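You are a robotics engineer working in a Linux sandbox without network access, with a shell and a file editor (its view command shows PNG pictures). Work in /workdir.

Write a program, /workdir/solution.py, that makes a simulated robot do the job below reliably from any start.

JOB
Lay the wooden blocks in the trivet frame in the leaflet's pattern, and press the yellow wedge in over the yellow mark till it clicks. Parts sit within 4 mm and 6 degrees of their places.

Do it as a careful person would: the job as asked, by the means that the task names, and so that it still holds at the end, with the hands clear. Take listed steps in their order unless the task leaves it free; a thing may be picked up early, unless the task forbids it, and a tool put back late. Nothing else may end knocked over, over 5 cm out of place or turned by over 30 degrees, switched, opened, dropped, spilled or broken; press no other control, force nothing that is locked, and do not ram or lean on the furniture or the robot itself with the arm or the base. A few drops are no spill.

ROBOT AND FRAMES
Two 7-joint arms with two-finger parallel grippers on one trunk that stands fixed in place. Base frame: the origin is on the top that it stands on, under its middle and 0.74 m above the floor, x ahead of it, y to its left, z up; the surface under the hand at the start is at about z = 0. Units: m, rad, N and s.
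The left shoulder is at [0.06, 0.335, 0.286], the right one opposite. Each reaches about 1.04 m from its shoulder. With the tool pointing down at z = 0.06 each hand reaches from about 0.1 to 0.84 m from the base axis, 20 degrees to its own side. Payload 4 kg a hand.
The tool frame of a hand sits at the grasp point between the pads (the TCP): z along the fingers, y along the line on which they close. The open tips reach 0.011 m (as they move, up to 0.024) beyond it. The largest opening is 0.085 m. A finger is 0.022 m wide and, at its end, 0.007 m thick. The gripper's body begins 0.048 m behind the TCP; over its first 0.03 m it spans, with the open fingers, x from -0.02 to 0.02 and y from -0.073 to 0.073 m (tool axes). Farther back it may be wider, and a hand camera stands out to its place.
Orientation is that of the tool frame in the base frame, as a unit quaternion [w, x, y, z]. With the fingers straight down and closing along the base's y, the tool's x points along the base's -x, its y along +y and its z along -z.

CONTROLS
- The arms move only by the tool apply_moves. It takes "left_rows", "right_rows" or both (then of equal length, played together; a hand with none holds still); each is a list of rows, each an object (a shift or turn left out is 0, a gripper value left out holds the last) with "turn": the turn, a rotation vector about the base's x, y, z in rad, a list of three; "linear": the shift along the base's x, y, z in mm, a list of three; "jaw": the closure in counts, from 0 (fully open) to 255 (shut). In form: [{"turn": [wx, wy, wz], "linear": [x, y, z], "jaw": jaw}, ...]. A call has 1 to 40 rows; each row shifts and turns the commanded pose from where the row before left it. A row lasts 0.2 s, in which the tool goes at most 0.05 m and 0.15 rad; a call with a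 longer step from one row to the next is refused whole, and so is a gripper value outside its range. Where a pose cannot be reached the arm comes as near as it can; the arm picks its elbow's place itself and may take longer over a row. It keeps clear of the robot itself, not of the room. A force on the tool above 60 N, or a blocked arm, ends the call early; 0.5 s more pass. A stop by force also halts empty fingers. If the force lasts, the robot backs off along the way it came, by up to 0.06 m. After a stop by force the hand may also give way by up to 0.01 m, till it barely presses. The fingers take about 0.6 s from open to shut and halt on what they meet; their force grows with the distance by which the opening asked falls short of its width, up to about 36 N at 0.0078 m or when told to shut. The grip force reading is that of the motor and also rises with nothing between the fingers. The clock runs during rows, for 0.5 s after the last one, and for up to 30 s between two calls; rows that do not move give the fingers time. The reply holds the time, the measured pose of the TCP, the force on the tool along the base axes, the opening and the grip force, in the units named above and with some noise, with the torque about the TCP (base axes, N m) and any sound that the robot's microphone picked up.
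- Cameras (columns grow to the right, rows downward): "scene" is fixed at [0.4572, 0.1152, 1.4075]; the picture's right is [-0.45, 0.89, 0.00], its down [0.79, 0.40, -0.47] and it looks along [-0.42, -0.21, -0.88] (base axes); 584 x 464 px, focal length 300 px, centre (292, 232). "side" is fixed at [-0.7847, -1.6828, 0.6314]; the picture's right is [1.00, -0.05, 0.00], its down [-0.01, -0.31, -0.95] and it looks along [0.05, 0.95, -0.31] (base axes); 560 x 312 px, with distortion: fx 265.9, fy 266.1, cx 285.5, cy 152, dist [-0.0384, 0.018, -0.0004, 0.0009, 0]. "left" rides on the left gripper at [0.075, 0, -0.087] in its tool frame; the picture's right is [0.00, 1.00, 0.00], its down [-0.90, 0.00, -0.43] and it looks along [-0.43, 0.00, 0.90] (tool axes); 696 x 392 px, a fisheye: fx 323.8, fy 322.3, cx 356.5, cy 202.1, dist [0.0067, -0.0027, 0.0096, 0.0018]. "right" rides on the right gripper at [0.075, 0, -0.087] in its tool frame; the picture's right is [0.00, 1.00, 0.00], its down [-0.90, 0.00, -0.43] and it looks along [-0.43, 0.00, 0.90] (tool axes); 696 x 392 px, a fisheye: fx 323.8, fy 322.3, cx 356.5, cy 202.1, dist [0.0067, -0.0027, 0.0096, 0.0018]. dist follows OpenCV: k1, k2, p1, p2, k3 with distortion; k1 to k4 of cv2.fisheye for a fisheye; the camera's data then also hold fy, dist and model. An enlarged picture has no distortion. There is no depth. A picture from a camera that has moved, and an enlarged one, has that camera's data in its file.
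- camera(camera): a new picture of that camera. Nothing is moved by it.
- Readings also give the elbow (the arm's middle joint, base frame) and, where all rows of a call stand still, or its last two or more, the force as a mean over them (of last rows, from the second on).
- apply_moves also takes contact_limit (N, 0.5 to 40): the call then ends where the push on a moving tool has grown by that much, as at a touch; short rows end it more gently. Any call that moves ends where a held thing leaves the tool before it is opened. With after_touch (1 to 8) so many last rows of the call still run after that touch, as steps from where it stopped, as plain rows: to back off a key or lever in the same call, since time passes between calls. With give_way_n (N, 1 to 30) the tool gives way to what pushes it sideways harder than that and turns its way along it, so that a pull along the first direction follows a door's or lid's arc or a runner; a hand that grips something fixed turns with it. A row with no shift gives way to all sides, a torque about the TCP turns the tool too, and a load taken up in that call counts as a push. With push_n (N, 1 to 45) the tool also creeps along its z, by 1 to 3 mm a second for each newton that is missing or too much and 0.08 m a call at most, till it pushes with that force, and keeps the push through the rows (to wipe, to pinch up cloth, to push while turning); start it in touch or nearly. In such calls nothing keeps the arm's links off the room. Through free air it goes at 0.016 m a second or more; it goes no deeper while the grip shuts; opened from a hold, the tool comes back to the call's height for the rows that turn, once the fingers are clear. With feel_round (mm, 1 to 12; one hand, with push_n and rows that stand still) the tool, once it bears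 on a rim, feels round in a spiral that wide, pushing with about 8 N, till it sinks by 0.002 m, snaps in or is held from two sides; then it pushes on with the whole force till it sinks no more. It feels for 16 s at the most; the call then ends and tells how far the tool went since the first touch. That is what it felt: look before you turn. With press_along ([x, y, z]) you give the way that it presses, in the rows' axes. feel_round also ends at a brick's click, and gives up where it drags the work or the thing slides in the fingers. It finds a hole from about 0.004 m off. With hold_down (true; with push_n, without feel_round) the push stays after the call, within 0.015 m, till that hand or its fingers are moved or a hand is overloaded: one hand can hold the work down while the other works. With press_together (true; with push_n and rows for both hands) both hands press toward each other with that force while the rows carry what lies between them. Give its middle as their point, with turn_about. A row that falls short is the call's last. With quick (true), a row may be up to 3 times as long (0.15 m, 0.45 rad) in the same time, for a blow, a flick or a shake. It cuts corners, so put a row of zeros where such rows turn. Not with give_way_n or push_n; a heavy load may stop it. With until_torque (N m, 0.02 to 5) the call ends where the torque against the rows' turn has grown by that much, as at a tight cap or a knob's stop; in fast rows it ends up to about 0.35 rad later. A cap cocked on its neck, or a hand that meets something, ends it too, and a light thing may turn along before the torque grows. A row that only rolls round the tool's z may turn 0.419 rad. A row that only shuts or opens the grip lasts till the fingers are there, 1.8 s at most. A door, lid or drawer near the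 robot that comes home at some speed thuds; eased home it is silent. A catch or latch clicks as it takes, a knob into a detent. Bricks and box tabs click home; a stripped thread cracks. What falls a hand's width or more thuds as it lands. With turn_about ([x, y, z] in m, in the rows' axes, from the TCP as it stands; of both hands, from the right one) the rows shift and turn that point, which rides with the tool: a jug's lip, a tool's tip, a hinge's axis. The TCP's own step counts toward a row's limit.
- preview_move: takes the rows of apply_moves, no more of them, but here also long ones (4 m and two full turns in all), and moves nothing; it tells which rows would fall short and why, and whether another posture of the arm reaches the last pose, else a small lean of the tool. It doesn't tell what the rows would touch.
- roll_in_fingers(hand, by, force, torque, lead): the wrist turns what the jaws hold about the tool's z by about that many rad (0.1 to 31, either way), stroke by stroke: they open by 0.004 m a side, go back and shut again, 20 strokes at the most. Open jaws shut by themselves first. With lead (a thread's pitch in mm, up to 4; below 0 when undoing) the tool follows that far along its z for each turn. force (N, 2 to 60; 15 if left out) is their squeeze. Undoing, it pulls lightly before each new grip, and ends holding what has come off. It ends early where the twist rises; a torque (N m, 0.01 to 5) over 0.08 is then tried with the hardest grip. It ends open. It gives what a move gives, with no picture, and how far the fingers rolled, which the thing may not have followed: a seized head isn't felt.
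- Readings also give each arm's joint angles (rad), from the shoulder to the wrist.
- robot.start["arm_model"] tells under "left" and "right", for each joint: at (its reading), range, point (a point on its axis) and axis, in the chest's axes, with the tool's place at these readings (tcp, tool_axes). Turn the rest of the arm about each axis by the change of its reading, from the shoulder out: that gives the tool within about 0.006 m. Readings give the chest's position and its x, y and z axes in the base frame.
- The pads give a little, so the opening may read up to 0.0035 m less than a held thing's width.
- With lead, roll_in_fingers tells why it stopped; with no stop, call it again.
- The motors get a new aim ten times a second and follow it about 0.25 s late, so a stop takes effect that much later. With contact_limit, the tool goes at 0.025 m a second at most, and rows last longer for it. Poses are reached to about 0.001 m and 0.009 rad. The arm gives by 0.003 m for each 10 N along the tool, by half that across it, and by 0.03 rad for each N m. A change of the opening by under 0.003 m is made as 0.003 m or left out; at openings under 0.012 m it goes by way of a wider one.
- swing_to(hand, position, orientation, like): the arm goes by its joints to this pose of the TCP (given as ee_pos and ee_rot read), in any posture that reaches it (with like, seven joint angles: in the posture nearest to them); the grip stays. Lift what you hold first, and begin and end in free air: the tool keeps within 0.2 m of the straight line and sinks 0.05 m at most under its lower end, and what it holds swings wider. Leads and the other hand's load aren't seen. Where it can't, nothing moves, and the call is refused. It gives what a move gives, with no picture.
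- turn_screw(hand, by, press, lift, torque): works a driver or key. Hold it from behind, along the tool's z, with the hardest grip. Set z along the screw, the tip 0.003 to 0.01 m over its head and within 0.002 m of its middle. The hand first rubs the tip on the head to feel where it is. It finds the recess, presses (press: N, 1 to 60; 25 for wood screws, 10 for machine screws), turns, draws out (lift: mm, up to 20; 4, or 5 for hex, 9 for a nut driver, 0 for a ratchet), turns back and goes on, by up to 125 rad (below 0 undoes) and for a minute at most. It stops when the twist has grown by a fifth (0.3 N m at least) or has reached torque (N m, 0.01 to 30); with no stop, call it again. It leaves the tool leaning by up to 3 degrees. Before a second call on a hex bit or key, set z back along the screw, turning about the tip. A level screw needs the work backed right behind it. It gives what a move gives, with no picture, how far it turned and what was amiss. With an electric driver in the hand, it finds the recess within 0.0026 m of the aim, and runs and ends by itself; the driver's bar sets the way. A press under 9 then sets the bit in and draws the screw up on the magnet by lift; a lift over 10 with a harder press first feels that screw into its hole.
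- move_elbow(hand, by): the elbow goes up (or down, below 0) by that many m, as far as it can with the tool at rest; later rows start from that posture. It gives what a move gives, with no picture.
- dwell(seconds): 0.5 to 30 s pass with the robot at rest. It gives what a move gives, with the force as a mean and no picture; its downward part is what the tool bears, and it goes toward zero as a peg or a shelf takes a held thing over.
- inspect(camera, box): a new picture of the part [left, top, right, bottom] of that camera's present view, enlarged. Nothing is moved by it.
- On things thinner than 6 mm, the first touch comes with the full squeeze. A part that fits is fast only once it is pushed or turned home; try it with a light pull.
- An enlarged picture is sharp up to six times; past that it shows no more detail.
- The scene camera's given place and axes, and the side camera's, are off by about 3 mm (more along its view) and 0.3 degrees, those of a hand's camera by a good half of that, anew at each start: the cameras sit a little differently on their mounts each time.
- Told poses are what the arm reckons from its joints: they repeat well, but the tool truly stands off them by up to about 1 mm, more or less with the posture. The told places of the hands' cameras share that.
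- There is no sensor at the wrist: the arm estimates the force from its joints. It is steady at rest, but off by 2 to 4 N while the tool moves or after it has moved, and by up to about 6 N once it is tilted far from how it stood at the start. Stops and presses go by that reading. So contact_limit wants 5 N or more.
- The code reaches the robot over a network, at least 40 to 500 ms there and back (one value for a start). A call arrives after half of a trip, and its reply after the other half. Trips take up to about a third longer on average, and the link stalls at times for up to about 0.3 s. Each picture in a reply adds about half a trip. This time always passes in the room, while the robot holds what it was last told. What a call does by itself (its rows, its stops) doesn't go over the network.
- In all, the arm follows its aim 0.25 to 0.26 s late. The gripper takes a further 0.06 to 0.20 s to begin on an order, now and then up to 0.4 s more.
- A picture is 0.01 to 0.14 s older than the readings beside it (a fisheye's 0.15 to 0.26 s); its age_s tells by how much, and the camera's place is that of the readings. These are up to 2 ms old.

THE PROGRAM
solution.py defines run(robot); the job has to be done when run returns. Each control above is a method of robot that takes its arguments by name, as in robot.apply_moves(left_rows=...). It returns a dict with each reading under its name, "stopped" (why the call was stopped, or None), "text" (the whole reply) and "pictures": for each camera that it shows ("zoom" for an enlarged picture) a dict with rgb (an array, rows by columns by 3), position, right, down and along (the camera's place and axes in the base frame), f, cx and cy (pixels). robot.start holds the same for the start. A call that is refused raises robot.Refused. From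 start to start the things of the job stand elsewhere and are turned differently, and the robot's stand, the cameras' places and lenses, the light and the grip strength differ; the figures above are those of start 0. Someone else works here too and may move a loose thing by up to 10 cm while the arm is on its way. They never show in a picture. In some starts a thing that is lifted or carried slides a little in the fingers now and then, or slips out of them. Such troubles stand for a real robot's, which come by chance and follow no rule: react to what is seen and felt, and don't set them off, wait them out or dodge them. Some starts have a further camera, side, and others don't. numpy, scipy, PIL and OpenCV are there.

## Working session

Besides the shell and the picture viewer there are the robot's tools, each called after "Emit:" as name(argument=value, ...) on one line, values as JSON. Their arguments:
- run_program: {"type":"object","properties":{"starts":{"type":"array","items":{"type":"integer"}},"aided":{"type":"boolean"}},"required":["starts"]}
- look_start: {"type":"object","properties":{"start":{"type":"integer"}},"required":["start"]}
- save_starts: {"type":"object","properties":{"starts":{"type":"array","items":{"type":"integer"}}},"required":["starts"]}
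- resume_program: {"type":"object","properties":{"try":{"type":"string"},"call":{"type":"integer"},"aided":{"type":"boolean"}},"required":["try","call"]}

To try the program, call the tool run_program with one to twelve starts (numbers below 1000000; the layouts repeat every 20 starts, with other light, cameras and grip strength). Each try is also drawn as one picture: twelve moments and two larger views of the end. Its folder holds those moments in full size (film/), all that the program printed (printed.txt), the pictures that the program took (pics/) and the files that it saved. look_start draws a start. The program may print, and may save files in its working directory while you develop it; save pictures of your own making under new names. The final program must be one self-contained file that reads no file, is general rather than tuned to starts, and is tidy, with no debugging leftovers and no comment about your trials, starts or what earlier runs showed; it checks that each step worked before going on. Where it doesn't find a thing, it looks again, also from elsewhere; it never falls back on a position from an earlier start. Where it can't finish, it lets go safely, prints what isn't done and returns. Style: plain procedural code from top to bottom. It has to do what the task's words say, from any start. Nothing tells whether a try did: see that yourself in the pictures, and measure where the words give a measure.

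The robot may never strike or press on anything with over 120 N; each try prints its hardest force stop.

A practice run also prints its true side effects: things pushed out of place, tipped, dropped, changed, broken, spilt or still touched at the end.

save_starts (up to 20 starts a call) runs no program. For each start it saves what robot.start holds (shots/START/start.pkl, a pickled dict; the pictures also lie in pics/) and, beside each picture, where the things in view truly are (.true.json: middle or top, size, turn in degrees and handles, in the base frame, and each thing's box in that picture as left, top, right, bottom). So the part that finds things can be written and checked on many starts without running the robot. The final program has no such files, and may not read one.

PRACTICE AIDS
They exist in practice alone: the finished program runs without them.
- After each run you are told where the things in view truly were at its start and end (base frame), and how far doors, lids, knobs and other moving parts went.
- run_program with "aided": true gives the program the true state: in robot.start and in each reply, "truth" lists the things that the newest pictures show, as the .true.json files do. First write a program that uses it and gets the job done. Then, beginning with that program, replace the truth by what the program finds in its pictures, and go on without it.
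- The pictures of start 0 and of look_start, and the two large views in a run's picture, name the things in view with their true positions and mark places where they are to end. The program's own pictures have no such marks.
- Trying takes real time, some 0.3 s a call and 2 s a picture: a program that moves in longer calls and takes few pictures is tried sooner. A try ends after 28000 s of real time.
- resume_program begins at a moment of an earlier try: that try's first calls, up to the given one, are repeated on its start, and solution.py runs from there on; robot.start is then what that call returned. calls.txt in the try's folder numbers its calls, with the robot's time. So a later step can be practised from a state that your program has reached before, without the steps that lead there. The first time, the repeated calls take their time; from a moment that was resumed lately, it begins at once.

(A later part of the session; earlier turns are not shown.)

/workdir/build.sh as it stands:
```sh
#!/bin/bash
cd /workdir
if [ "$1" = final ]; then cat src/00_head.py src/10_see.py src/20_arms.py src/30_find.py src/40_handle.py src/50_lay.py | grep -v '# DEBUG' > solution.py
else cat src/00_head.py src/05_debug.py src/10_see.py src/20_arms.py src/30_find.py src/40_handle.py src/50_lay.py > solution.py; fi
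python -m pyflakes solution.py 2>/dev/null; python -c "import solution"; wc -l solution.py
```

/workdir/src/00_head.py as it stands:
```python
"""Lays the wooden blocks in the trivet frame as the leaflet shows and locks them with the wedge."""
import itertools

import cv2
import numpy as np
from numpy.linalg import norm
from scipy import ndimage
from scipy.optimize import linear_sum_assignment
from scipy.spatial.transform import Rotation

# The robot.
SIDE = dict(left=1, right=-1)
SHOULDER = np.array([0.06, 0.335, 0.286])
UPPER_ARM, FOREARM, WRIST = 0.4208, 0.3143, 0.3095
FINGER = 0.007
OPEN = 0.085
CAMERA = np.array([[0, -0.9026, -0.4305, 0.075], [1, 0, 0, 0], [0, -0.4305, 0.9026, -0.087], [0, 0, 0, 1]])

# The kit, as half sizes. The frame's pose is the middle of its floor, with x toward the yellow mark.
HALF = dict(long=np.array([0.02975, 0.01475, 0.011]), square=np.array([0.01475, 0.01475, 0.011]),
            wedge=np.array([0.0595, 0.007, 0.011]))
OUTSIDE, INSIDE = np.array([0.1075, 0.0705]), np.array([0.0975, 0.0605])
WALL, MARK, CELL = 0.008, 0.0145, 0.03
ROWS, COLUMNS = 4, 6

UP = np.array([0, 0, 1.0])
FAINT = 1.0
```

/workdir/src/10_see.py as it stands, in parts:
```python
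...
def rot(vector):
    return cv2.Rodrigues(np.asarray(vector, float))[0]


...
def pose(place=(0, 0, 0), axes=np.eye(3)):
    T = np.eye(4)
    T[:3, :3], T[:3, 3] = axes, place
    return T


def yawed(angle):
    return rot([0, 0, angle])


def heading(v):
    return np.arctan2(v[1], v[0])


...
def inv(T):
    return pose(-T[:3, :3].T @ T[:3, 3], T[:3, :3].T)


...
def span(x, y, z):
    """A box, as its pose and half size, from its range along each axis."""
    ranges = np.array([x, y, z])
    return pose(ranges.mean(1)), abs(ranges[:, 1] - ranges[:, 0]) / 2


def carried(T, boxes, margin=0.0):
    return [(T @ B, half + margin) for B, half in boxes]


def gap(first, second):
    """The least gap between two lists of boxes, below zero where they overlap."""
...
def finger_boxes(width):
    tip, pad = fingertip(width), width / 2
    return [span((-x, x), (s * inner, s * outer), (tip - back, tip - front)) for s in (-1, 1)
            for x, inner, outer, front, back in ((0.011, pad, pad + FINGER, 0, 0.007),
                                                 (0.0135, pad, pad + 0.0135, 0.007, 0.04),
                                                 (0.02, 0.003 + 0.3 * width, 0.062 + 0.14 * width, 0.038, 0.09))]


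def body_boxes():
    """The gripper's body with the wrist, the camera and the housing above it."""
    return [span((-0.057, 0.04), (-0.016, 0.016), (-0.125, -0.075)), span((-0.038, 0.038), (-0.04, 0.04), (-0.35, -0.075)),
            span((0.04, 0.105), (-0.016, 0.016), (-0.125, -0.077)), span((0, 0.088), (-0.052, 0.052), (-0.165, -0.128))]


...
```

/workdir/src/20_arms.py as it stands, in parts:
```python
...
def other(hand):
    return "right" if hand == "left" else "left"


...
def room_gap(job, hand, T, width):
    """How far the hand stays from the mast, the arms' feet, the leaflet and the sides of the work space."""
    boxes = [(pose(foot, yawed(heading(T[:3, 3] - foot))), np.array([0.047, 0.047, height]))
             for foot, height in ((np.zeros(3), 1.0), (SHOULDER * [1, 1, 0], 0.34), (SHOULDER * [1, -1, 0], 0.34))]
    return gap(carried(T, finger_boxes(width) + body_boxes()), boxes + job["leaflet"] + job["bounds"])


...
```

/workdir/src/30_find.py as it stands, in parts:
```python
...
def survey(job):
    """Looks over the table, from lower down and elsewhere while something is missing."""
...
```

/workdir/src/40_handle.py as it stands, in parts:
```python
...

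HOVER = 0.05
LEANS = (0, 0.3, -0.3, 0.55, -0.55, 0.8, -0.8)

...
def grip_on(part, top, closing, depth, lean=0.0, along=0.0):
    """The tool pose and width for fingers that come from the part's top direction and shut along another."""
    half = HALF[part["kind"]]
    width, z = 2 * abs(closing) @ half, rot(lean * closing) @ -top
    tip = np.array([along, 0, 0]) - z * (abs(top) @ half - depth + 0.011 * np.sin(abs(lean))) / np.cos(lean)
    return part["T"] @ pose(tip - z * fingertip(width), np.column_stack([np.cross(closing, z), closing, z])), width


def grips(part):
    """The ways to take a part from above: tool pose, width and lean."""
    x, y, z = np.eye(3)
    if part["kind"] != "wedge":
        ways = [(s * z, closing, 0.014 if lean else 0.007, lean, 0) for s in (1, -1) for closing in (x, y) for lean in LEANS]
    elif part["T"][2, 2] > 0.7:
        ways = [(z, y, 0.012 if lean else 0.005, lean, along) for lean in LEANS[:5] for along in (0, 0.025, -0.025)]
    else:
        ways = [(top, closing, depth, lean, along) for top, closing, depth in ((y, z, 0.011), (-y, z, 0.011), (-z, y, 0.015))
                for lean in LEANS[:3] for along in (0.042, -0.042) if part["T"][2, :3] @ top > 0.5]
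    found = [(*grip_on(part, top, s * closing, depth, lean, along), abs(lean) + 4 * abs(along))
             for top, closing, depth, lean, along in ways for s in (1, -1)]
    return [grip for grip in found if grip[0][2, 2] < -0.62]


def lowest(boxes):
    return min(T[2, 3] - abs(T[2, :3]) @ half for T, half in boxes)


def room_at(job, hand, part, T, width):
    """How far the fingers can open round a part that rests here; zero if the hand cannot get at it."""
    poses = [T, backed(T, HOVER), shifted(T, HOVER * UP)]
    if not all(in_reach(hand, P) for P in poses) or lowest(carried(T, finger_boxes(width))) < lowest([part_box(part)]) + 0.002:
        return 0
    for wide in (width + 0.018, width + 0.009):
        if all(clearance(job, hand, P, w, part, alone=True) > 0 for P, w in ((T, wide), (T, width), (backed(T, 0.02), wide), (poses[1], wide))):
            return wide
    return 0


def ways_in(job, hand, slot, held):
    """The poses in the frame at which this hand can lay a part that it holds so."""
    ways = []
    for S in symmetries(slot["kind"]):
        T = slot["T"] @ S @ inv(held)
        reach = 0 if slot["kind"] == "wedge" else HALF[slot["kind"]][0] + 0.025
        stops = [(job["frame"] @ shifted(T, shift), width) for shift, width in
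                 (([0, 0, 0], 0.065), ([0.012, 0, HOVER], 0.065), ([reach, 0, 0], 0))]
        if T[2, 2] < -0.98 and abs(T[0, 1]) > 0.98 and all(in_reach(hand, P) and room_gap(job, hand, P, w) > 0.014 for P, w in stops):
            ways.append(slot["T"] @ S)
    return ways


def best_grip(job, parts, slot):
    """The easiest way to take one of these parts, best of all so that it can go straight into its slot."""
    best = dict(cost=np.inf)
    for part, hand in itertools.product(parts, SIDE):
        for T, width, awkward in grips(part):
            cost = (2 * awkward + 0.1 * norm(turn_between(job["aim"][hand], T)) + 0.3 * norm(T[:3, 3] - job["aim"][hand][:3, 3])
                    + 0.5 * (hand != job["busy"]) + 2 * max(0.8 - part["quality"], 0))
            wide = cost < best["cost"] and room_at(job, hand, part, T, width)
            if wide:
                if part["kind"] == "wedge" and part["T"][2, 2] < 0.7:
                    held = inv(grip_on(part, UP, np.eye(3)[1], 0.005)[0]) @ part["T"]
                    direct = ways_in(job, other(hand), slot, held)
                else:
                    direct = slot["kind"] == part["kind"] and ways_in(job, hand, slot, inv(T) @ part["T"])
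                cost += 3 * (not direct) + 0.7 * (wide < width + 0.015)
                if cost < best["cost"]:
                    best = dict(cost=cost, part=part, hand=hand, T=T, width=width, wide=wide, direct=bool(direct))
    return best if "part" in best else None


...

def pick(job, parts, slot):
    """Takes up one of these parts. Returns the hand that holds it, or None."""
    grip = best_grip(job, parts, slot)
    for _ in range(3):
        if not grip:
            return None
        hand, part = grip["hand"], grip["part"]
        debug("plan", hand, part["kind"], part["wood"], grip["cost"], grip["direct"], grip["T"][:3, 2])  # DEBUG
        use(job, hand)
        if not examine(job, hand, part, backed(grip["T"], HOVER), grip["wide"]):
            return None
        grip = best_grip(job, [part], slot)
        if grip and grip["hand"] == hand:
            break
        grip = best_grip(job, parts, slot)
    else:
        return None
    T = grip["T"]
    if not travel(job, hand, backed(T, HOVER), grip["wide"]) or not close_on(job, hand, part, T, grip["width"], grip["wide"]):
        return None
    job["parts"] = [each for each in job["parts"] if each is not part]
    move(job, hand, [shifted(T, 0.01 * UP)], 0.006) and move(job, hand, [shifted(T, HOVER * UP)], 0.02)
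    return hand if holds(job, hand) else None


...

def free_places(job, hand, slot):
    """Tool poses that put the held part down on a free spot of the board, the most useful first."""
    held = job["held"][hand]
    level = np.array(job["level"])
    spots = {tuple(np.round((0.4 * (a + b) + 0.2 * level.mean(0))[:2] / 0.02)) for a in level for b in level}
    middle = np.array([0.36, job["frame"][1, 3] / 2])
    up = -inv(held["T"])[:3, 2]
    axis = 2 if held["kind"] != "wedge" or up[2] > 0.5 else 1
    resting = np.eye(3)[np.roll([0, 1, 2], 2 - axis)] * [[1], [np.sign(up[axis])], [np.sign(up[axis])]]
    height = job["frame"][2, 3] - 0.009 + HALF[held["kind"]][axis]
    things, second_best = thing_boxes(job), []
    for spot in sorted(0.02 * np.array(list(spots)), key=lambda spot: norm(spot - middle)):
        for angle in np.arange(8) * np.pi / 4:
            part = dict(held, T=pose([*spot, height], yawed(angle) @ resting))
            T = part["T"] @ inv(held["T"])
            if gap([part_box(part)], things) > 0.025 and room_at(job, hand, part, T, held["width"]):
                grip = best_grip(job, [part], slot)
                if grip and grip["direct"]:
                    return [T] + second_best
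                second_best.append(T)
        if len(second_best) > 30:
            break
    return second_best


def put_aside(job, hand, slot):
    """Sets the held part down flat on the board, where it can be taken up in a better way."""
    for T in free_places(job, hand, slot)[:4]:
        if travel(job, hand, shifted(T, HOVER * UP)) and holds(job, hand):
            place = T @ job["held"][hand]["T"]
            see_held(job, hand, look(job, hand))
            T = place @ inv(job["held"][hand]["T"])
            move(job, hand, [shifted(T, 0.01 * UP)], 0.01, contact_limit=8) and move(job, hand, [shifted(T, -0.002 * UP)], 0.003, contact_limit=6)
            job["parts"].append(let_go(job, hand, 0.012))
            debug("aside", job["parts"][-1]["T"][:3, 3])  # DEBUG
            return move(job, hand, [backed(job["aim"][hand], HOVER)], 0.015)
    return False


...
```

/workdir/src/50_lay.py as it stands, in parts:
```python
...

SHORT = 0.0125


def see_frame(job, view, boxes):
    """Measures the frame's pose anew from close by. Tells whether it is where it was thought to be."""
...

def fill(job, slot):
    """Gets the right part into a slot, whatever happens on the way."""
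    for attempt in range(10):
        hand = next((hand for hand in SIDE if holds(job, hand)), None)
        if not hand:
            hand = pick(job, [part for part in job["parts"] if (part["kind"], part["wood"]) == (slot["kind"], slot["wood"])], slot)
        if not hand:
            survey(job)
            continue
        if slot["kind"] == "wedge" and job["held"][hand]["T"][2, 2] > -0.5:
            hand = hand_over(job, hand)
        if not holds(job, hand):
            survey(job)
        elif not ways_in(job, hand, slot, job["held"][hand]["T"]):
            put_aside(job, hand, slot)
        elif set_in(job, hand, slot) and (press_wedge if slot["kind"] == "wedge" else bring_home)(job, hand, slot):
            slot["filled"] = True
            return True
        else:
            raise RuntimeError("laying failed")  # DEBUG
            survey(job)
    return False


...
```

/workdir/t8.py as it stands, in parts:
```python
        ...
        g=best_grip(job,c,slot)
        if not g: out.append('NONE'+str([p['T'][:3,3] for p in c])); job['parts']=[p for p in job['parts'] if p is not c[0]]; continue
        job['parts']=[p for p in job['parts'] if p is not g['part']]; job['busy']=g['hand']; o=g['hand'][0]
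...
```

View /workdir/pics/a.jpg

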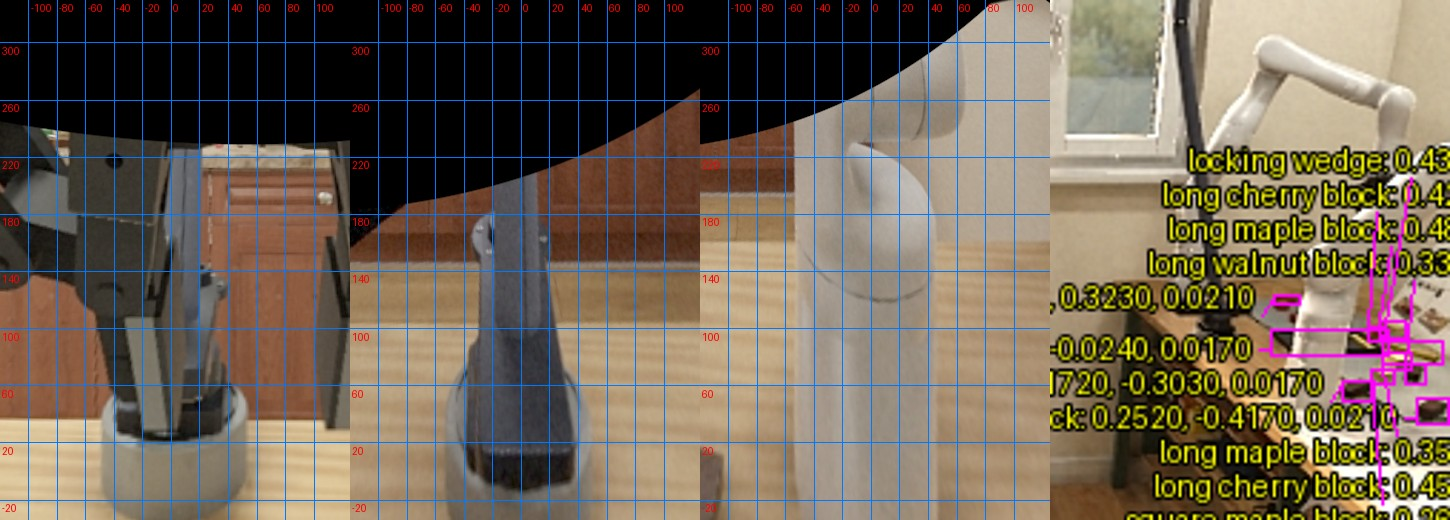

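```bash
cd /workdir && python - <<'E'
s=open('src/20_arms.py').read()
a=s.index('    boxes = [(pose(foot, yawed'); b=s.index('    return gap(carried(T, finger_boxes(width) + body_boxes()), boxes')
s=s[:a]+'''    boxes = [(pose([x, y, 0], yawed(heading(T[:2, 3] - [x, y]))), np.array([radius, radius, height])) for x, y, radius, height in POSTS]
'''+s[b:]
open('src/20_arms.py','w').write(s)
s=open('src/00_head.py').read()
s=s.replace("FINGER = 0.007","POSTS = [(0, 0, 0.047, 0.06), (0, 0, 0.036, 1.0), (0.06, 0.332, 0.048, 0.34), (0.06, -0.332, 0.048, 0.34)]\nFINGER = 0.007")
open('src/00_head.py','w').write(s)
s=open('src/40_handle.py').read()
a=s.index('def grips(part)'); b=s.index('def lowest(')
s=s[:a]+'''def grips(part):
    """The ways to take a part from above: tool pose, width and how awkward the hold is."""
    x, y, z = np.eye(3)
    if part["kind"] != "wedge":
        ways = [(s * top, closing, 0.014 if lean else 0.007, lean, 0) for top, closing in itertools.permutations((x, y, z), 2)
                for s in (1, -1) for lean in LEANS]
    elif part["T"][2, 2] > 0.7:
        ways = [(z, y, 0.012 if lean else 0.005, lean, along) for lean in LEANS[:5] for along in (0, 0.025, -0.025)]
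    else:
        ways = [(top, closing, depth, lean, along) for top, closing, depth in ((y, z, 0.011), (-y, z, 0.011), (-z, y, 0.015))
                for lean in LEANS[:3] for along in (0.042, -0.042) if part["T"][2, :3] @ top > 0.5]
    found = [(*grip_on(part, top, s * closing, depth, lean, along), abs(lean) + 4 * abs(along) + (part["kind"] != "wedge" and not top[2]))
             for top, closing, depth, lean, along in ways for s in (1, -1) if part["T"][2, :3] @ rot(lean * s * closing) @ top > 0.62]
    return sorted(found, key=lambda grip: grip[2])


'''+s[b:]
s=s.replace("for wide in (width + 0.018, width + 0.009):","for wide in width + np.array([0.018, 0.009, 0.005]):")
s=s.replace('''(([0, 0, 0], 0.065), ([0.012, 0, HOVER], 0.065), ([reach, 0, 0], 0))]''','''(([0, 0, 0], wide), ([SHORT, 0, HOVER], wide), ([reach, 0, 0], 0))]''')
s=s.replace('''        reach = 0 if slot["kind"] == "wedge" else HALF[slot["kind"]][0] + 0.025
''','''        half = HALF[slot["kind"]]
        reach, wide = (0, 0.02) if slot["kind"] == "wedge" else (half[0] + 2 * SHORT, 2 * half[0] + 0.006)
''')
s=s.replace("HOVER = 0.05\n","HOVER, SHORT = 0.05, 0.0125\n")
s=s.replace('''def best_grip(job, parts, slot):''','''def slot_for(job, part):
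    return next(slot for slot in job["slots"] if not slot["filled"] and (slot["kind"], slot["wood"]) == (part["kind"], part["wood"]))


def best_grip(job, parts):''').replace('''direct = ways_in(job, other(hand), slot, held)''','''direct = ways_in(job, other(hand), slot_for(job, part), held)''').replace('''direct = slot["kind"] == part["kind"] and ways_in(job, hand, slot, inv(T) @ part["T"])''','''direct = ways_in(job, hand, slot_for(job, part), inv(T) @ part["T"])''').replace('0.7 * (wide < width + 0.015)','60 * (width + 0.018 - wide)')
s=s.replace("def pick(job, parts, slot)","def pick(job, parts)").replace("best_grip(job, parts, slot)","best_grip(job, parts)").replace("best_grip(job, [part], slot)","best_grip(job, [part])").replace("put_aside(job, hand, slot)","put_aside(job, hand)").replace("free_places(job, hand, slot)","free_places(job, hand)")
a=s.index('    up = -inv(held["T"])'); b=s.index('    things, second_best')
s=s[:a]+'''    up = -held["T"][2, :3]
    flat = up[2] > 0.62 or (up[2] < -0.62 and held["kind"] != "wedge")
    axis = 2 if flat else np.argmax(abs(up))
    resting = np.eye(3)[np.roll([0, 1, 2], 2 - axis)] * [[1], [np.sign(up[axis])], [np.sign(up[axis])]]
    height = job["frame"][2, 3] - 0.009 + HALF[held["kind"]][axis]
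'''+s[b:]
s=s.replace('''                grip = best_grip(job, [part])
                if grip and grip["direct"]:
                    return [T] + second_best
                second_best.append(T)
        if len(second_best) > 30:''','''                grip = best_grip(job, [part])
                if grip and (grip["direct"] or not flat):
                    return [T] + second_best
                second_best.append(T)
        if len(second_best) > 20:''')
open('src/40_handle.py','w').write(s)
s=open('src/50_lay.py').read()
s=s.replace("SHORT = 0.0125\n\n\n","")
s=s.replace('''            hand = pick(job, [part for part in job["parts"] if (part["kind"], part["wood"]) == (slot["kind"], slot["wood"])], slot)
''','''            hand = pick(job, next_to_take(job, slot))
''').replace("put_aside(job, hand, slot)","put_aside(job, hand)").replace('''elif not ways_in(job, hand, slot, job["held"][hand]["T"]):''','''elif slot_for(job, job["held"][hand]) is not slot or not ways_in(job, hand, slot, job["held"][hand]["T"]):''').replace('''if slot["kind"] == "wedge" and job["held"][hand]["T"][2, 2] > -0.5:''','''if job["held"][hand]["kind"] == slot["kind"] == "wedge" and job["held"][hand]["T"][2, 2] > -0.5:''')
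s=s.replace('''def fill(job, slot):''','''def next_to_take(job, slot):
    """The parts that suit a slot or, where none of them can be got at, those that lie in the way."""
    suited = [part for part in job["parts"] if slot_for(job, part) is slot]
    if not suited or best_grip(job, suited):
        return suited
    for reach in (0.08, 0.12, 0.17):
        near = [part for part in job["parts"] if 0 < min(norm((part["T"] - each["T"])[:3, 3]) for each in suited) < reach]
        if best_grip(job, near):
            return near
    return []


def fill(job, slot):''')
s=s.replace('''        survey(job)
        for slot''','''        survey(job)
        job["bounds"] = [span((-1, 1), (max([0.5] + [part["T"][1, 3] + 0.2 for part in job["parts"]]), 1), (0, 1))]
        for slot''')
open('src/50_lay.py','w').write(s)
s=open('t8.py').read()
s=s.replace(",slot)",")").replace("    out=[]","    job['bounds'] = [span((-1, 1), (max([0.5] + [part['T'][1, 3] + 0.2 for part in job['parts']]), 1), (0, 1))]\n    out=[]").replace("'NONE'+str([p['T'][:3,3] for p in c])","'NONE'+str([p['T'][:3,3] for p in c])+str([p['T'][:3,3] for p in next_to_take(job,slot)])").replace("is not c[0]]; continue","is not c[0]]; slot['filled']=True; continue")
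open('t8.py','w').write(s)
E
./build.sh && python t8.py
```

```text
1218 solution.py
0 1.3 r r r r r r(tilt 0 [0.38 0.08] ('r', True)) l l l(tilt 17 [0.38 0.09] ('l', True)) l r r l l(tilt 6 [0.45 0.02] ('l', True)) l
2 1.8 l l l r(tilt 7 [ 0.36 -0.1 ] ('l', True)) l r(tilt 0 [ 0.36 -0.1 ] ('l', True)) NONE[array([ 0.15, -0.38,  0.01])][array([ 0.21, -0.37,  0.02])] l r(tilt 0 [ 0.36 -0.1 ] ('l', True)) l l r(tilt 0 [ 0.36 -0.1 ] ('l', True)) r l(tilt 17 [ 0.36 -0.09] ('l', True)) l
5 1.7 r r r r r r r(tilt 31 [ 0.43 -0.04] ('r', True)) r r l l r l l(tilt 31 [ 0.42 -0.05] ('l', True)) r
9 2.6 r r r r r l l(tilt 17 [ 0.33 -0.1 ] ('l', True)) l l(tilt 17 [ 0.32 -0.09] ('l', True)) l r r r r(tilt 0 [ 0.42 -0.08] ('r', True)) r
12 2.2 r r r l l l l(tilt 17 [0.37 0.14] ('l', True)) r r(tilt 17 [0.37 0.16] ('r', True)) r r(tilt 31 [ 0.37 -0.07] ('r', True)) l l l(tilt 5 [0.36 0.17] ('l', True)) l
15 1.1 l l l r r l r(tilt 31 [0.4  0.01] ('r', True)) r l l r r l r(tilt 31 [ 0.39 -0.02] ('r', True)) r
16 1.2 r r r r(tilt 31 [ 0.45 -0.11] ('r', True)) r r l(tilt 51 [ 0.45 -0.04] ('l', True)) l l l l l l l(tilt 31 [ 0.47 -0.03] ('l', True)) r
17 2.1 r r r r(tilt 31 [0.41 0.03] ('r', True)) l r NONE[array([0.12, 0.39, 0.01])][array([0.25, 0.38, 0.02])] r r r r(tilt 17 [0.4  0.01] ('r', True)) r(tilt 17 [0.41 0.02] ('r', True)) l r(tilt 31 [0.39 0.02] ('r', True)) NONE[array([ 0.33, -0.03,  0.02])][]
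```

Emit:
run_program(starts=[12])

```text
start 12: the program ran to its end; ended at 593 s after 307 calls; force stops 0; side effects: none; picture: runs/009_start12/film.png
truly, at the start (base frame, m): trivet frame middle [0.266, 0.067, 0.019], turned -64.0 degrees; long walnut block middle [0.384, -0.294, 0.021], turned -8.0 degrees; long maple block middle [0.351, -0.111, 0.021], turned 98.0 degrees; long cherry block middle [0.481, -0.221, 0.021], turned 86.0 degrees; square maple block middle [0.201, 0.436, 0.021], turned 25.0 degrees; long cherry block middle [0.372, 0.402, 0.021], turned 78.0 degrees; long walnut block middle [0.47, -0.037, 0.021], turned 78.0 degrees; square maple block middle [0.189, -0.192, 0.019], turned -38.0 degrees; square cherry block middle [0.3, 0.26, 0.021], turned -89.0 degrees; long walnut block middle [0.135, 0.257, 0.011], turned -141.0 degrees; long maple block middle [0.421, -0.224, 0.021], turned -94.0 degrees; square cherry block middle [0.286, 0.435, 0.021], turned -65.0 degrees; long maple block middle [0.478, 0.267, 0.021], turned 5.0 degrees; long cherry block middle [0.429, 0.196, 0.021], turned -96.0 degrees; long walnut block middle [0.186, -0.259, 0.019], turned 16.0 degrees; locking wedge middle [0.42, 0.07, 0.021], turned 0.0 degrees
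truly, at the end (base frame, m): trivet frame middle [0.266, 0.067, 0.019], turned -64.0 degrees; long walnut block middle [0.277, 0.147, 0.029], turned 116.0 degrees; long maple block middle [0.303, 0.094, 0.029], turned 116.0 degrees; long cherry block middle [0.481, -0.221, 0.021], turned 86.0 degrees; square maple block middle [0.201, 0.436, 0.021], turned 25.0 degrees; long cherry block middle [0.372, 0.402, 0.021], turned 78.0 degrees; long walnut block middle [0.47, -0.037, 0.021], turned 78.0 degrees; square maple block middle [0.188, -0.192, 0.019], turned -38.0 degrees; square cherry block middle [0.3, 0.26, 0.021], turned -89.0 degrees; long walnut block middle [0.135, 0.257, 0.011], turned -141.0 degrees; long maple block middle [0.421, -0.224, 0.021], turned -94.0 degrees; square cherry block middle [0.286, 0.435, 0.021], turned -65.0 degrees; long maple block middle [0.478, 0.267, 0.021], turned 5.0 degrees; long cherry block middle [0.329, 0.039, 0.029], turned -64.0 degrees; long walnut block middle [0.186, -0.259, 0.019], turned 15.0 degrees; locking wedge middle [0.42, 0.07, 0.021], turned 0.0 degrees
Not finished: the maple square could not be laid
filled 3 pictures 113
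```

```bash
cd /workdir; head -60 runs/009_start12/log.txt | cut -c1-220
```

```text
44 p11 survey 7 15 [0.266 0.066 0.018]
44 p11 plan right long walnut 0.589 True [-0.000 -0.000 -1.000]
58 p13 examine long walnut right [0.385 -0.294 0.020] [0.000 0.000 1.000] 0.796 [0.3 -0.9 -1.9]
64 p13 grip 0.0597 [-0.145 -0.019 -0.497]
71 p14 held 0.891 [-0.802 -0.225 0.855] [0.0 -1.6 -0.0]
71 p14 frame 0.77 [0.517 0.645 0.521] [-0.060 -0.073 0.074]
75 p14 down 6.98 True [-0.7 0.2 -1.0]
82 p14 push True [-0.2 0.3 -1.1] 0
84 p15 frame 0.776 [0.019 0.188 -0.082] [0.033 -0.028 -0.086]
84 p15 slot 0.735 [0.4 -1.2 0.2] [0.442 0.224 0.303]
84 p15 plan right long maple 0.151 True [0.000 -0.000 -1.000]
98 p17 examine long maple right [0.351 -0.111 0.022] [-0.000 -0.000 1.000] 0.882 [0.401 -0.195 0.323]
104 p17 grip 0.0597 [0.036 0.284 -0.519]
106 p17 reply right stopped in row 3 (right hand): the held thing left the tool; the commanded pose is now the measured one []
106 p17 lost right 0.0086
134 p25 survey 8 14 [0.266 0.066 0.018]
134 p25 plan right long maple 0.227 True [0.084 -0.010 -0.996]
150 p27 examine long maple right [0.358 -0.110 0.022] [-0.000 0.000 1.000] 0.882 [0.654 -0.206 0.467]
156 p27 grip 0.0597 [-0.539 -0.074 0.325]
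161 p28 held 0.939 [-0.105 -0.035 0.299] [0.009 -0.550 -0.005]
161 p28 frame 0.841 [1.2 1.6 0.7] [-0.069 0.111 -0.130]
165 p28 down 6.57 True [-0.739 -0.697 -0.822]
172 p28 push True [-1.2 -0.0 -0.8] 0
175 p29 frame 0.9 [-0.212 0.085 -0.097] [-0.029 0.016 0.021]
175 p29 slot 0.913 [-0.171 -0.223 0.008] [-1.4 0.3 -0.0]
175 p29 plan right long cherry 0.11 True [0.000 -0.000 -1.000]
180 p31 examine long cherry right [0.429 0.196 0.021] [0.000 -0.000 1.000] 0.756 [0.3 1.0 -0.1]
187 p31 grip 0.0597 [-1.2 0.8 -0.4]
192 p32 held 0.802 [-1.1 0.1 0.6] [-0.001 0.046 0.022]
192 p32 frame 0.862 [0.210 -0.230 -0.181] [0.012 -0.002 0.053]
196 p32 down 7.09 True [-0.7 -1.7 -0.8]
203 p32 push True [-0.865 0.269 -0.947] 0
206 p33 frame 0.905 [-0.507 0.054 0.138] [0.017 0.006 -0.032]
206 p33 slot 0.636 [-0.962 0.204 0.108] [-0.406 0.110 0.051]
206 p33 plan left square maple 0.835 True [0.482 -0.015 -0.876]
235 p41 survey 8 12 [0.266 0.065 0.018]
235 p41 plan left square maple 0.332 True [0.488 -0.019 -0.873]
275 p49 survey 8 12 [0.266 0.066 0.018]
275 p49 plan left square maple 0.323 True [0.485 -0.003 -0.874]
309 p57 survey 8 12 [0.266 0.066 0.018]
309 p57 plan left square maple 0.321 True [0.488 -0.013 -0.873]
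348 p65 survey 8 12 [0.266 0.066 0.018]
348 p65 plan left square maple 0.354 True [0.483 -0.008 -0.875]
386 p73 survey 8 12 [0.266 0.066 0.018]
386 p73 plan left square maple 0.317 True [0.483 -0.000 -0.875]
424 p81 survey 8 12 [0.266 0.066 0.018]
424 p81 plan left square maple 0.363 True [0.485 -0.028 -0.874]
463 p89 survey 8 12 [0.266 0.066 0.018]
463 p89 plan left square maple 0.333 True [0.485 -0.010 -0.874]
502 p97 survey 8 12 [0.266 0.066 0.018]
502 p97 plan left square maple 0.359 True [0.483 -0.011 -0.875]
541 p105 survey 8 12 [0.266 0.066 0.018]
541 p105 plan left square maple 0.315 True [0.484 -0.009 -0.875]
580 p113 survey 8 12 [0.266 0.066 0.018]
```

```bash
cd /workdir && wc -l src/*.py && cat src/00_head.py src/05_debug.py src/10_see.py
```

```text
   30 src/00_head.py
   21 src/05_debug.py
  240 src/10_see.py
  217 src/20_arms.py
  269 src/30_find.py
  264 src/40_handle.py
  177 src/50_lay.py
    9 src/99_survey.py
 1227 total
"""Lays the wooden blocks in the trivet frame as the leaflet shows and locks them with the wedge."""
import itertools

import cv2
import numpy as np
from numpy.linalg import norm
from scipy import ndimage
from scipy.optimize import linear_sum_assignment
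from scipy.spatial.transform import Rotation

# The robot.
SIDE = dict(left=1, right=-1)
SHOULDER = np.array([0.06, 0.335, 0.286])
UPPER_ARM, FOREARM, WRIST = 0.4208, 0.3143, 0.3095
POSTS = [(0, 0, 0.047, 0.06), (0, 0, 0.036, 1.0), (0.06, 0.332, 0.048, 0.34), (0.06, -0.332, 0.048, 0.34)]
FINGER = 0.007
OPEN = 0.085
CAMERA = np.array([[0, -0.9026, -0.4305, 0.075], [1, 0, 0, 0], [0, -0.4305, 0.9026, -0.087], [0, 0, 0, 1]])

# The kit, as half sizes. The frame's pose is the middle of its floor, with x toward the yellow mark.
HALF = dict(long=np.array([0.02975, 0.01475, 0.011]), square=np.array([0.01475, 0.01475, 0.011]),
            wedge=np.array([0.0595, 0.007, 0.011]))
OUTSIDE, INSIDE = np.array([0.1075, 0.0705]), np.array([0.0975, 0.0605])
WALL, MARK, CELL = 0.008, 0.0145, 0.03
ROWS, COLUMNS = 4, 6

UP = np.array([0, 0, 1.0])
FAINT = 1.0


import pickle
DBG = dict(job=None, n=0)
def debug_start(job):
    DBG.update(job=job, n=0, log=open("log.txt", "w"), data=open("data.pkl", "wb"))
    np.set_printoptions(precision=3, suppress=True, linewidth=200)
def debug(tag, *values, **data):
    if DBG["job"] is None: return
    def show(v):
        if isinstance(v, (float, np.floating)): return "%.3g" % v
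        if isinstance(v, np.ndarray): return "[" + " ".join(("%.1f" if abs(v).max() > 1.001 else "%.3f") % x for x in v.ravel()) + "]"
        return str(v)
    print("%.0f p%d" % (DBG["job"]["now"]["clock"], DBG["n"]), tag, *map(show, values), file=DBG["log"], flush=True)
    pickle.dump(dict(data, tag=tag, n=DBG["n"]), DBG["data"]); DBG["data"].flush()
def debug_picture(job, hand, picture):
    DBG["n"] += 1
    pickle.dump(dict(tag="picture", n=DBG["n"], hand=hand, width=job["now"][hand + "_width"], offset=job["offset"][hand],
                     position=picture["position"], filled=sum(s["filled"] for s in job["slots"]), q=job["now"][hand + "_joint angles"]), DBG["data"]); DBG["data"].flush()
def debug_end(job):
    print("filled", sum(s["filled"] for s in job["slots"]), "pictures", DBG["n"])


# ---------------------------------------------------------------- geometry

def unit(v):
    return np.asarray(v, float) / norm(v)


def rot(vector):
    return cv2.Rodrigues(np.asarray(vector, float))[0]


def turn_between(a, b):
    return Rotation.from_matrix(b[:3, :3] @ a[:3, :3].T).as_rotvec()


def pose(place=(0, 0, 0), axes=np.eye(3)):
    T = np.eye(4)
    T[:3, :3], T[:3, 3] = axes, place
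    return T


def yawed(angle):
    return rot([0, 0, angle])


def heading(v):
    return np.arctan2(v[1], v[0])


def wrap(angle, period=2 * np.pi):
    return (angle + period / 2) % period - period / 2


def inv(T):
    return pose(-T[:3, :3].T @ T[:3, 3], T[:3, :3].T)


def at(T, points):
    return np.asarray(points, float) @ T[:3, :3].T + T[:3, 3]


def shifted(T, shift):
    return pose(T[:3, 3] + shift, T[:3, :3])


def span(x, y, z):
    """A box, as its pose and half size, from its range along each axis."""
    ranges = np.array([x, y, z])
    return pose(ranges.mean(1)), abs(ranges[:, 1] - ranges[:, 0]) / 2


def carried(T, boxes, margin=0.0):
    return [(T @ B, half + margin) for B, half in boxes]


def gap(first, second):
    """The least gap between two lists of boxes, below zero where they overlap."""
    if not first or not second:
        return 1.0
    i, j = np.indices((len(first), len(second))).reshape(2, -1)
    (A, a), (B, b) = [[np.array(column)[k] for column in zip(*boxes)] for boxes, k in ((first, i), (second, j))]
    u, v = A[:, :3, :3].transpose(0, 2, 1), B[:, :3, :3].transpose(0, 2, 1)
    axes = np.concatenate([u, v, np.cross(u[:, :, None], v[:, None]).reshape(-1, 9, 3) + 1e-9], 1)
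    axes /= norm(axes, axis=2, keepdims=True)
    apart = abs(axes @ (A - B)[:, :3, 3:]) - abs(axes @ A[:, :3, :3]) @ a[..., None] - abs(axes @ B[:, :3, :3]) @ b[..., None]
    return apart.max(1).min()


def fingertip(width):
    """How far the tips reach beyond the TCP at this opening."""
    return np.sqrt(0.05715 ** 2 - (width / 2 - 0.005) ** 2) - 0.0323


def finger_boxes(width):
    tip, pad = fingertip(width), width / 2
    return [span((-x, x), (s * inner, s * outer), (tip - back, tip - front)) for s in (-1, 1)
            for x, inner, outer, front, back in ((0.011, pad, pad + FINGER, 0, 0.007),
                                                 (0.0135, pad, pad + 0.0135, 0.007, 0.04),
                                                 (0.02, 0.003 + 0.3 * width, 0.062 + 0.14 * width, 0.038, 0.09))]


def body_boxes():
    """The gripper's body with the wrist, the camera and the housing above it."""
    return [span((-0.057, 0.04), (-0.016, 0.016), (-0.125, -0.075)), span((-0.038, 0.038), (-0.04, 0.04), (-0.35, -0.075)),
            span((0.04, 0.105), (-0.016, 0.016), (-0.125, -0.077)), span((0, 0.088), (-0.052, 0.052), (-0.165, -0.128))]


def outline(edges, spacing, chamfer=0.0):
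    """Points along edges, each given by its two ends and the normals of its two faces."""
    rows = []
    for number, (a, b, n1, n2) in enumerate(edges):
        a, b = np.array(a, float), np.array(b, float)
        count = max(int(norm(b - a) / spacing), 2)
        for s in np.linspace(0, 1, count + 2)[1:-1]:
            rows.append([*(a + s * (b - a)), *unit(b - a), *n1, *n2, number])
    rows = np.array(rows)
    return dict(points=rows[:, :3], along=rows[:, 3:6], n1=rows[:, 6:9], n2=rows[:, 9:12],
                edge=rows[:, 12].astype(int), chamfer=chamfer)


def prism(length, section):
    """The edges of a bar along x with this convex, anticlockwise (y, z) section."""
    h, n = length / 2, len(section)
    sides = np.roll(section, -1, 0) - section
    normals = [unit([0, dz, -dy]) for dy, dz in sides]
    edges = [([-h, *section[i]], [h, *section[i]], normals[i - 1], normals[i]) for i in range(n)]
    return edges + [([s * h, *section[i]], [s * h, *section[(i + 1) % n]], normals[i], [s, 0, 0])
                    for i in range(n) for s in (-1, 1)]


def box_edges(half):
    return prism(2 * half[0], np.array([[-1, -1], [1, -1], [1, 1], [-1, 1]]) * half[1:])


# ---------------------------------------------------------------- pictures

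def make_view(picture, width, offset):
    """A hand camera's picture, with the tool's pose and the camera's corrected place."""
    axes = np.array([picture["right"], picture["down"], picture["along"]]).T
    tool = pose(picture["position"], axes) @ inv(CAMERA)
    return dict(picture, axes=axes, tool=tool, eye=at(tool, CAMERA[:3, 3] + offset),
                image=cv2.GaussianBlur(picture["rgb"].astype(np.float32), (0, 0), 0.7),
                hand=carried(tool, finger_boxes(width), 0.0012))


def project(view, points):
    x, y, z = np.moveaxis((points - view["eye"]) @ view["axes"], -1, 0)
    if view.get("model") == "fisheye":
        r = np.hypot(x, y) + 1e-12
        angle = np.minimum(np.arctan2(r, z), 1.4)
        scale = angle * np.polyval([*view["dist"][::-1], 1], angle ** 2) / r
    else:
        scale = 1 / np.maximum(z, 1e-3)
    return np.stack([view["cx"] + view["f"] * scale * x,
                     view["cy"] + view.get("fy", view["f"]) * scale * y], -1) - 0.5


def sample(view, pixels):
    grid = pixels.reshape(len(pixels), -1, 2).astype(np.float32)
    colours = cv2.remap(view["image"], grid, None, cv2.INTER_LINEAR, borderMode=cv2.BORDER_REPLICATE)
    return colours.reshape(*pixels.shape[:-1], 3)


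def in_sight(view, points, boxes=()):
    """Which points lie in the picture and behind neither the fingers nor one of the boxes."""
    rows, columns = view["image"].shape[:2]
    pixels = project(view, points)
    seen = (pixels > 4).all(-1) & (pixels < [columns - 5, rows - 5]).all(-1)
    if view.get("model") == "fisheye":
        seen &= np.hypot(*np.moveaxis(pixels - [view["cx"], view["cy"]], -1, 0)) < 0.47 * columns
    for T, half in [*view["hand"], *boxes]:
        eye = (view["eye"] - T[:3, 3]) @ T[:3, :3]
        ray = (points - view["eye"]) @ T[:3, :3] + 1e-12
        a, b = (-half - eye) / ray, (half - eye) / ray
        enter, leave = np.minimum(a, b).max(-1), np.maximum(a, b).min(-1)
        seen &= ~((enter < leave) & (enter < 1) & (leave > 0))
    return seen


def visible_edges(view, shape, T, boxes):
    """The shape's edge points that this view shows, their directions, numbers and which are rim."""
    to_eye = at(inv(T), view["eye"]) - shape["points"]
    n1, n2 = shape["n1"], shape["n2"]
    f1, f2 = (n1 * to_eye).sum(1), (n2 * to_eye).sum(1)
    rim = (f1 > 0) != (f2 > 0)
    share = np.where(rim, (f1 > 0) == (f1 + f2 > 0), 0.5)[:, None]
    points = at(T, shape["points"] - shape["chamfer"] * (share * n1 + (1 - share) * n2))
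    keep = ((f1 > 0) | (f2 > 0)) & in_sight(view, points, boxes)
    return points[keep], shape["along"][keep] @ T[:3, :3].T, shape["edge"][keep], rim[keep]


def find_edges(view, points, along, reach):
    """Across each edge point, the offset (m) to the best step in colour, and that step's strength."""
    pixels = project(view, points)
    slope = np.stack([project(view, points + e) - pixels for e in 1e-4 * np.eye(3)], -1) / 1e-4
    tangent = np.einsum("nij,nj->ni", slope, along)
    tangent /= norm(tangent, axis=1, keepdims=True) + 1e-9
    normal = tangent[:, ::-1] * [-1, 1]
    pull = np.einsum("ni,nij->nj", normal, slope)
    scale = norm(pull, axis=1)
    reach = np.maximum(reach * scale, 1.5)
    steps = np.arange(-int(reach.max()) - 3, int(reach.max()) + 4)
    spots = (pixels[:, None, None] + steps[:, None, None] * normal[:, None, None]
             + np.array([-1.5, 0, 1.5])[:, None] * tangent[:, None, None])
    colours = sample(view, spots).mean(2)
    strength = (norm(colours[:, 2:] - colours[:, :-2], axis=2)
                / np.sqrt(colours[:, 1:-1].mean(2) + 25))
    before, here, after = strength[:, :-2], strength[:, 1:-1], strength[:, 2:]
    steps = steps[2:-2]
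    rating = here * ((here >= before) & (here >= after)) * np.exp(-(steps / reach[:, None]) ** 2)
    best = np.arange(len(points)), rating.argmax(1)
    bend = np.maximum(2 * here[best] - before[best] - after[best], 1e-6)
    offset = steps[best[1]] + np.clip((after[best] - before[best]) / (2 * bend), -0.5, 0.5)
    return offset / scale, here[best] * (rating[best] > 0), pull / scale[:, None], scale


def fit(views, shape, T, reaches, sigma, boxes=(), prior=None, A=np.eye(3)):
    """Moves the shape's pose onto the edges in the views.

    sigma tells how far the pose may lie off the prior: three shifts along and three turns
    about the given axes. Returns the pose and the share of the outline that the views bear out.
    """
    prior = T if prior is None else prior
    stiffness = np.diag(1 / np.square(sigma))
    for reach in reaches:
        rows = []
        for number, view in enumerate(views):
            points, along, edge, rim = visible_edges(view, shape, T, boxes)
            if len(points):
                offset, strength, pull, scale = find_edges(view, points, along, reach)
                rows.append(np.column_stack([pull @ A, np.cross(points - T[:3, 3], pull) @ A, offset,
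                                             strength, scale, rim, edge + 100 * number]))
        if sum(len(r) for r in rows) < 12:
            return T, 0.0
        rows = np.vstack(rows)
        J, (offset, strength, scale, rim, edge) = rows[:, :6], rows[:, 6:].T
        noise = np.hypot(0.0004, 0.7 / scale)
        trust = strength ** 2 / (strength ** 2 + FAINT ** 2) * np.where(rim, 1, 0.4)
        off = np.r_[(T[:3, 3] - prior[:3, 3]) @ A, turn_between(prior, T) @ A]
        step = np.zeros(6)
        for _ in range(4):
            weight = trust / noise ** 2 / (1 + ((offset - J @ step) / np.maximum(noise, reach / 3)) ** 2) ** 2
            step = np.linalg.solve(J.T @ (J * weight[:, None]) + stiffness, J.T @ (weight * offset) - stiffness @ off)
        T = pose(T[:3, 3] + A @ step[:3], rot(A @ step[3:]) @ T[:3, :3])
    borne = trust * np.exp(-((offset - J @ step) / (1.5 * noise)) ** 2)
    return T, borne.sum() / np.where(rim, 1, 0.4).sum()


def camera_offset(view, width):
    """How far the camera sits off its given place, told by where it sees the fingers' edges."""
    edges, x, pad = [], [1, 0, 0], width / 2
    for s in (-1, 1):
        edges += [([face, s * (pad + y), back], [face, s * (pad + y), front], x, x) for face, y, back, front in
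                  ((0.011, 0.00184, -0.02, 0.004), (0.011, 0.00706, -0.02, -0.003), (-0.011, 0.00035, -0.018, 0.002))]
        edges += [([0.011, s * (pad + 0.0025), z], [0.011, s * (pad + 0.0065), z], x, x) for z in (-0.0262, 0.0082)]
    shape, view = outline(edges, 0.001), dict(view, hand=[])
    T, _ = max((fit([view], shape, view["tool"] @ pose(guess), [0.0015, 0.001, 0.001, 0.0005], [0.03] * 3 + [1e-6] * 3)
                for guess in itertools.product((-0.002, 0, 0.002), repeat=3)), key=lambda result: result[1])
    return -at(inv(view["tool"]), T[:3, 3])
```

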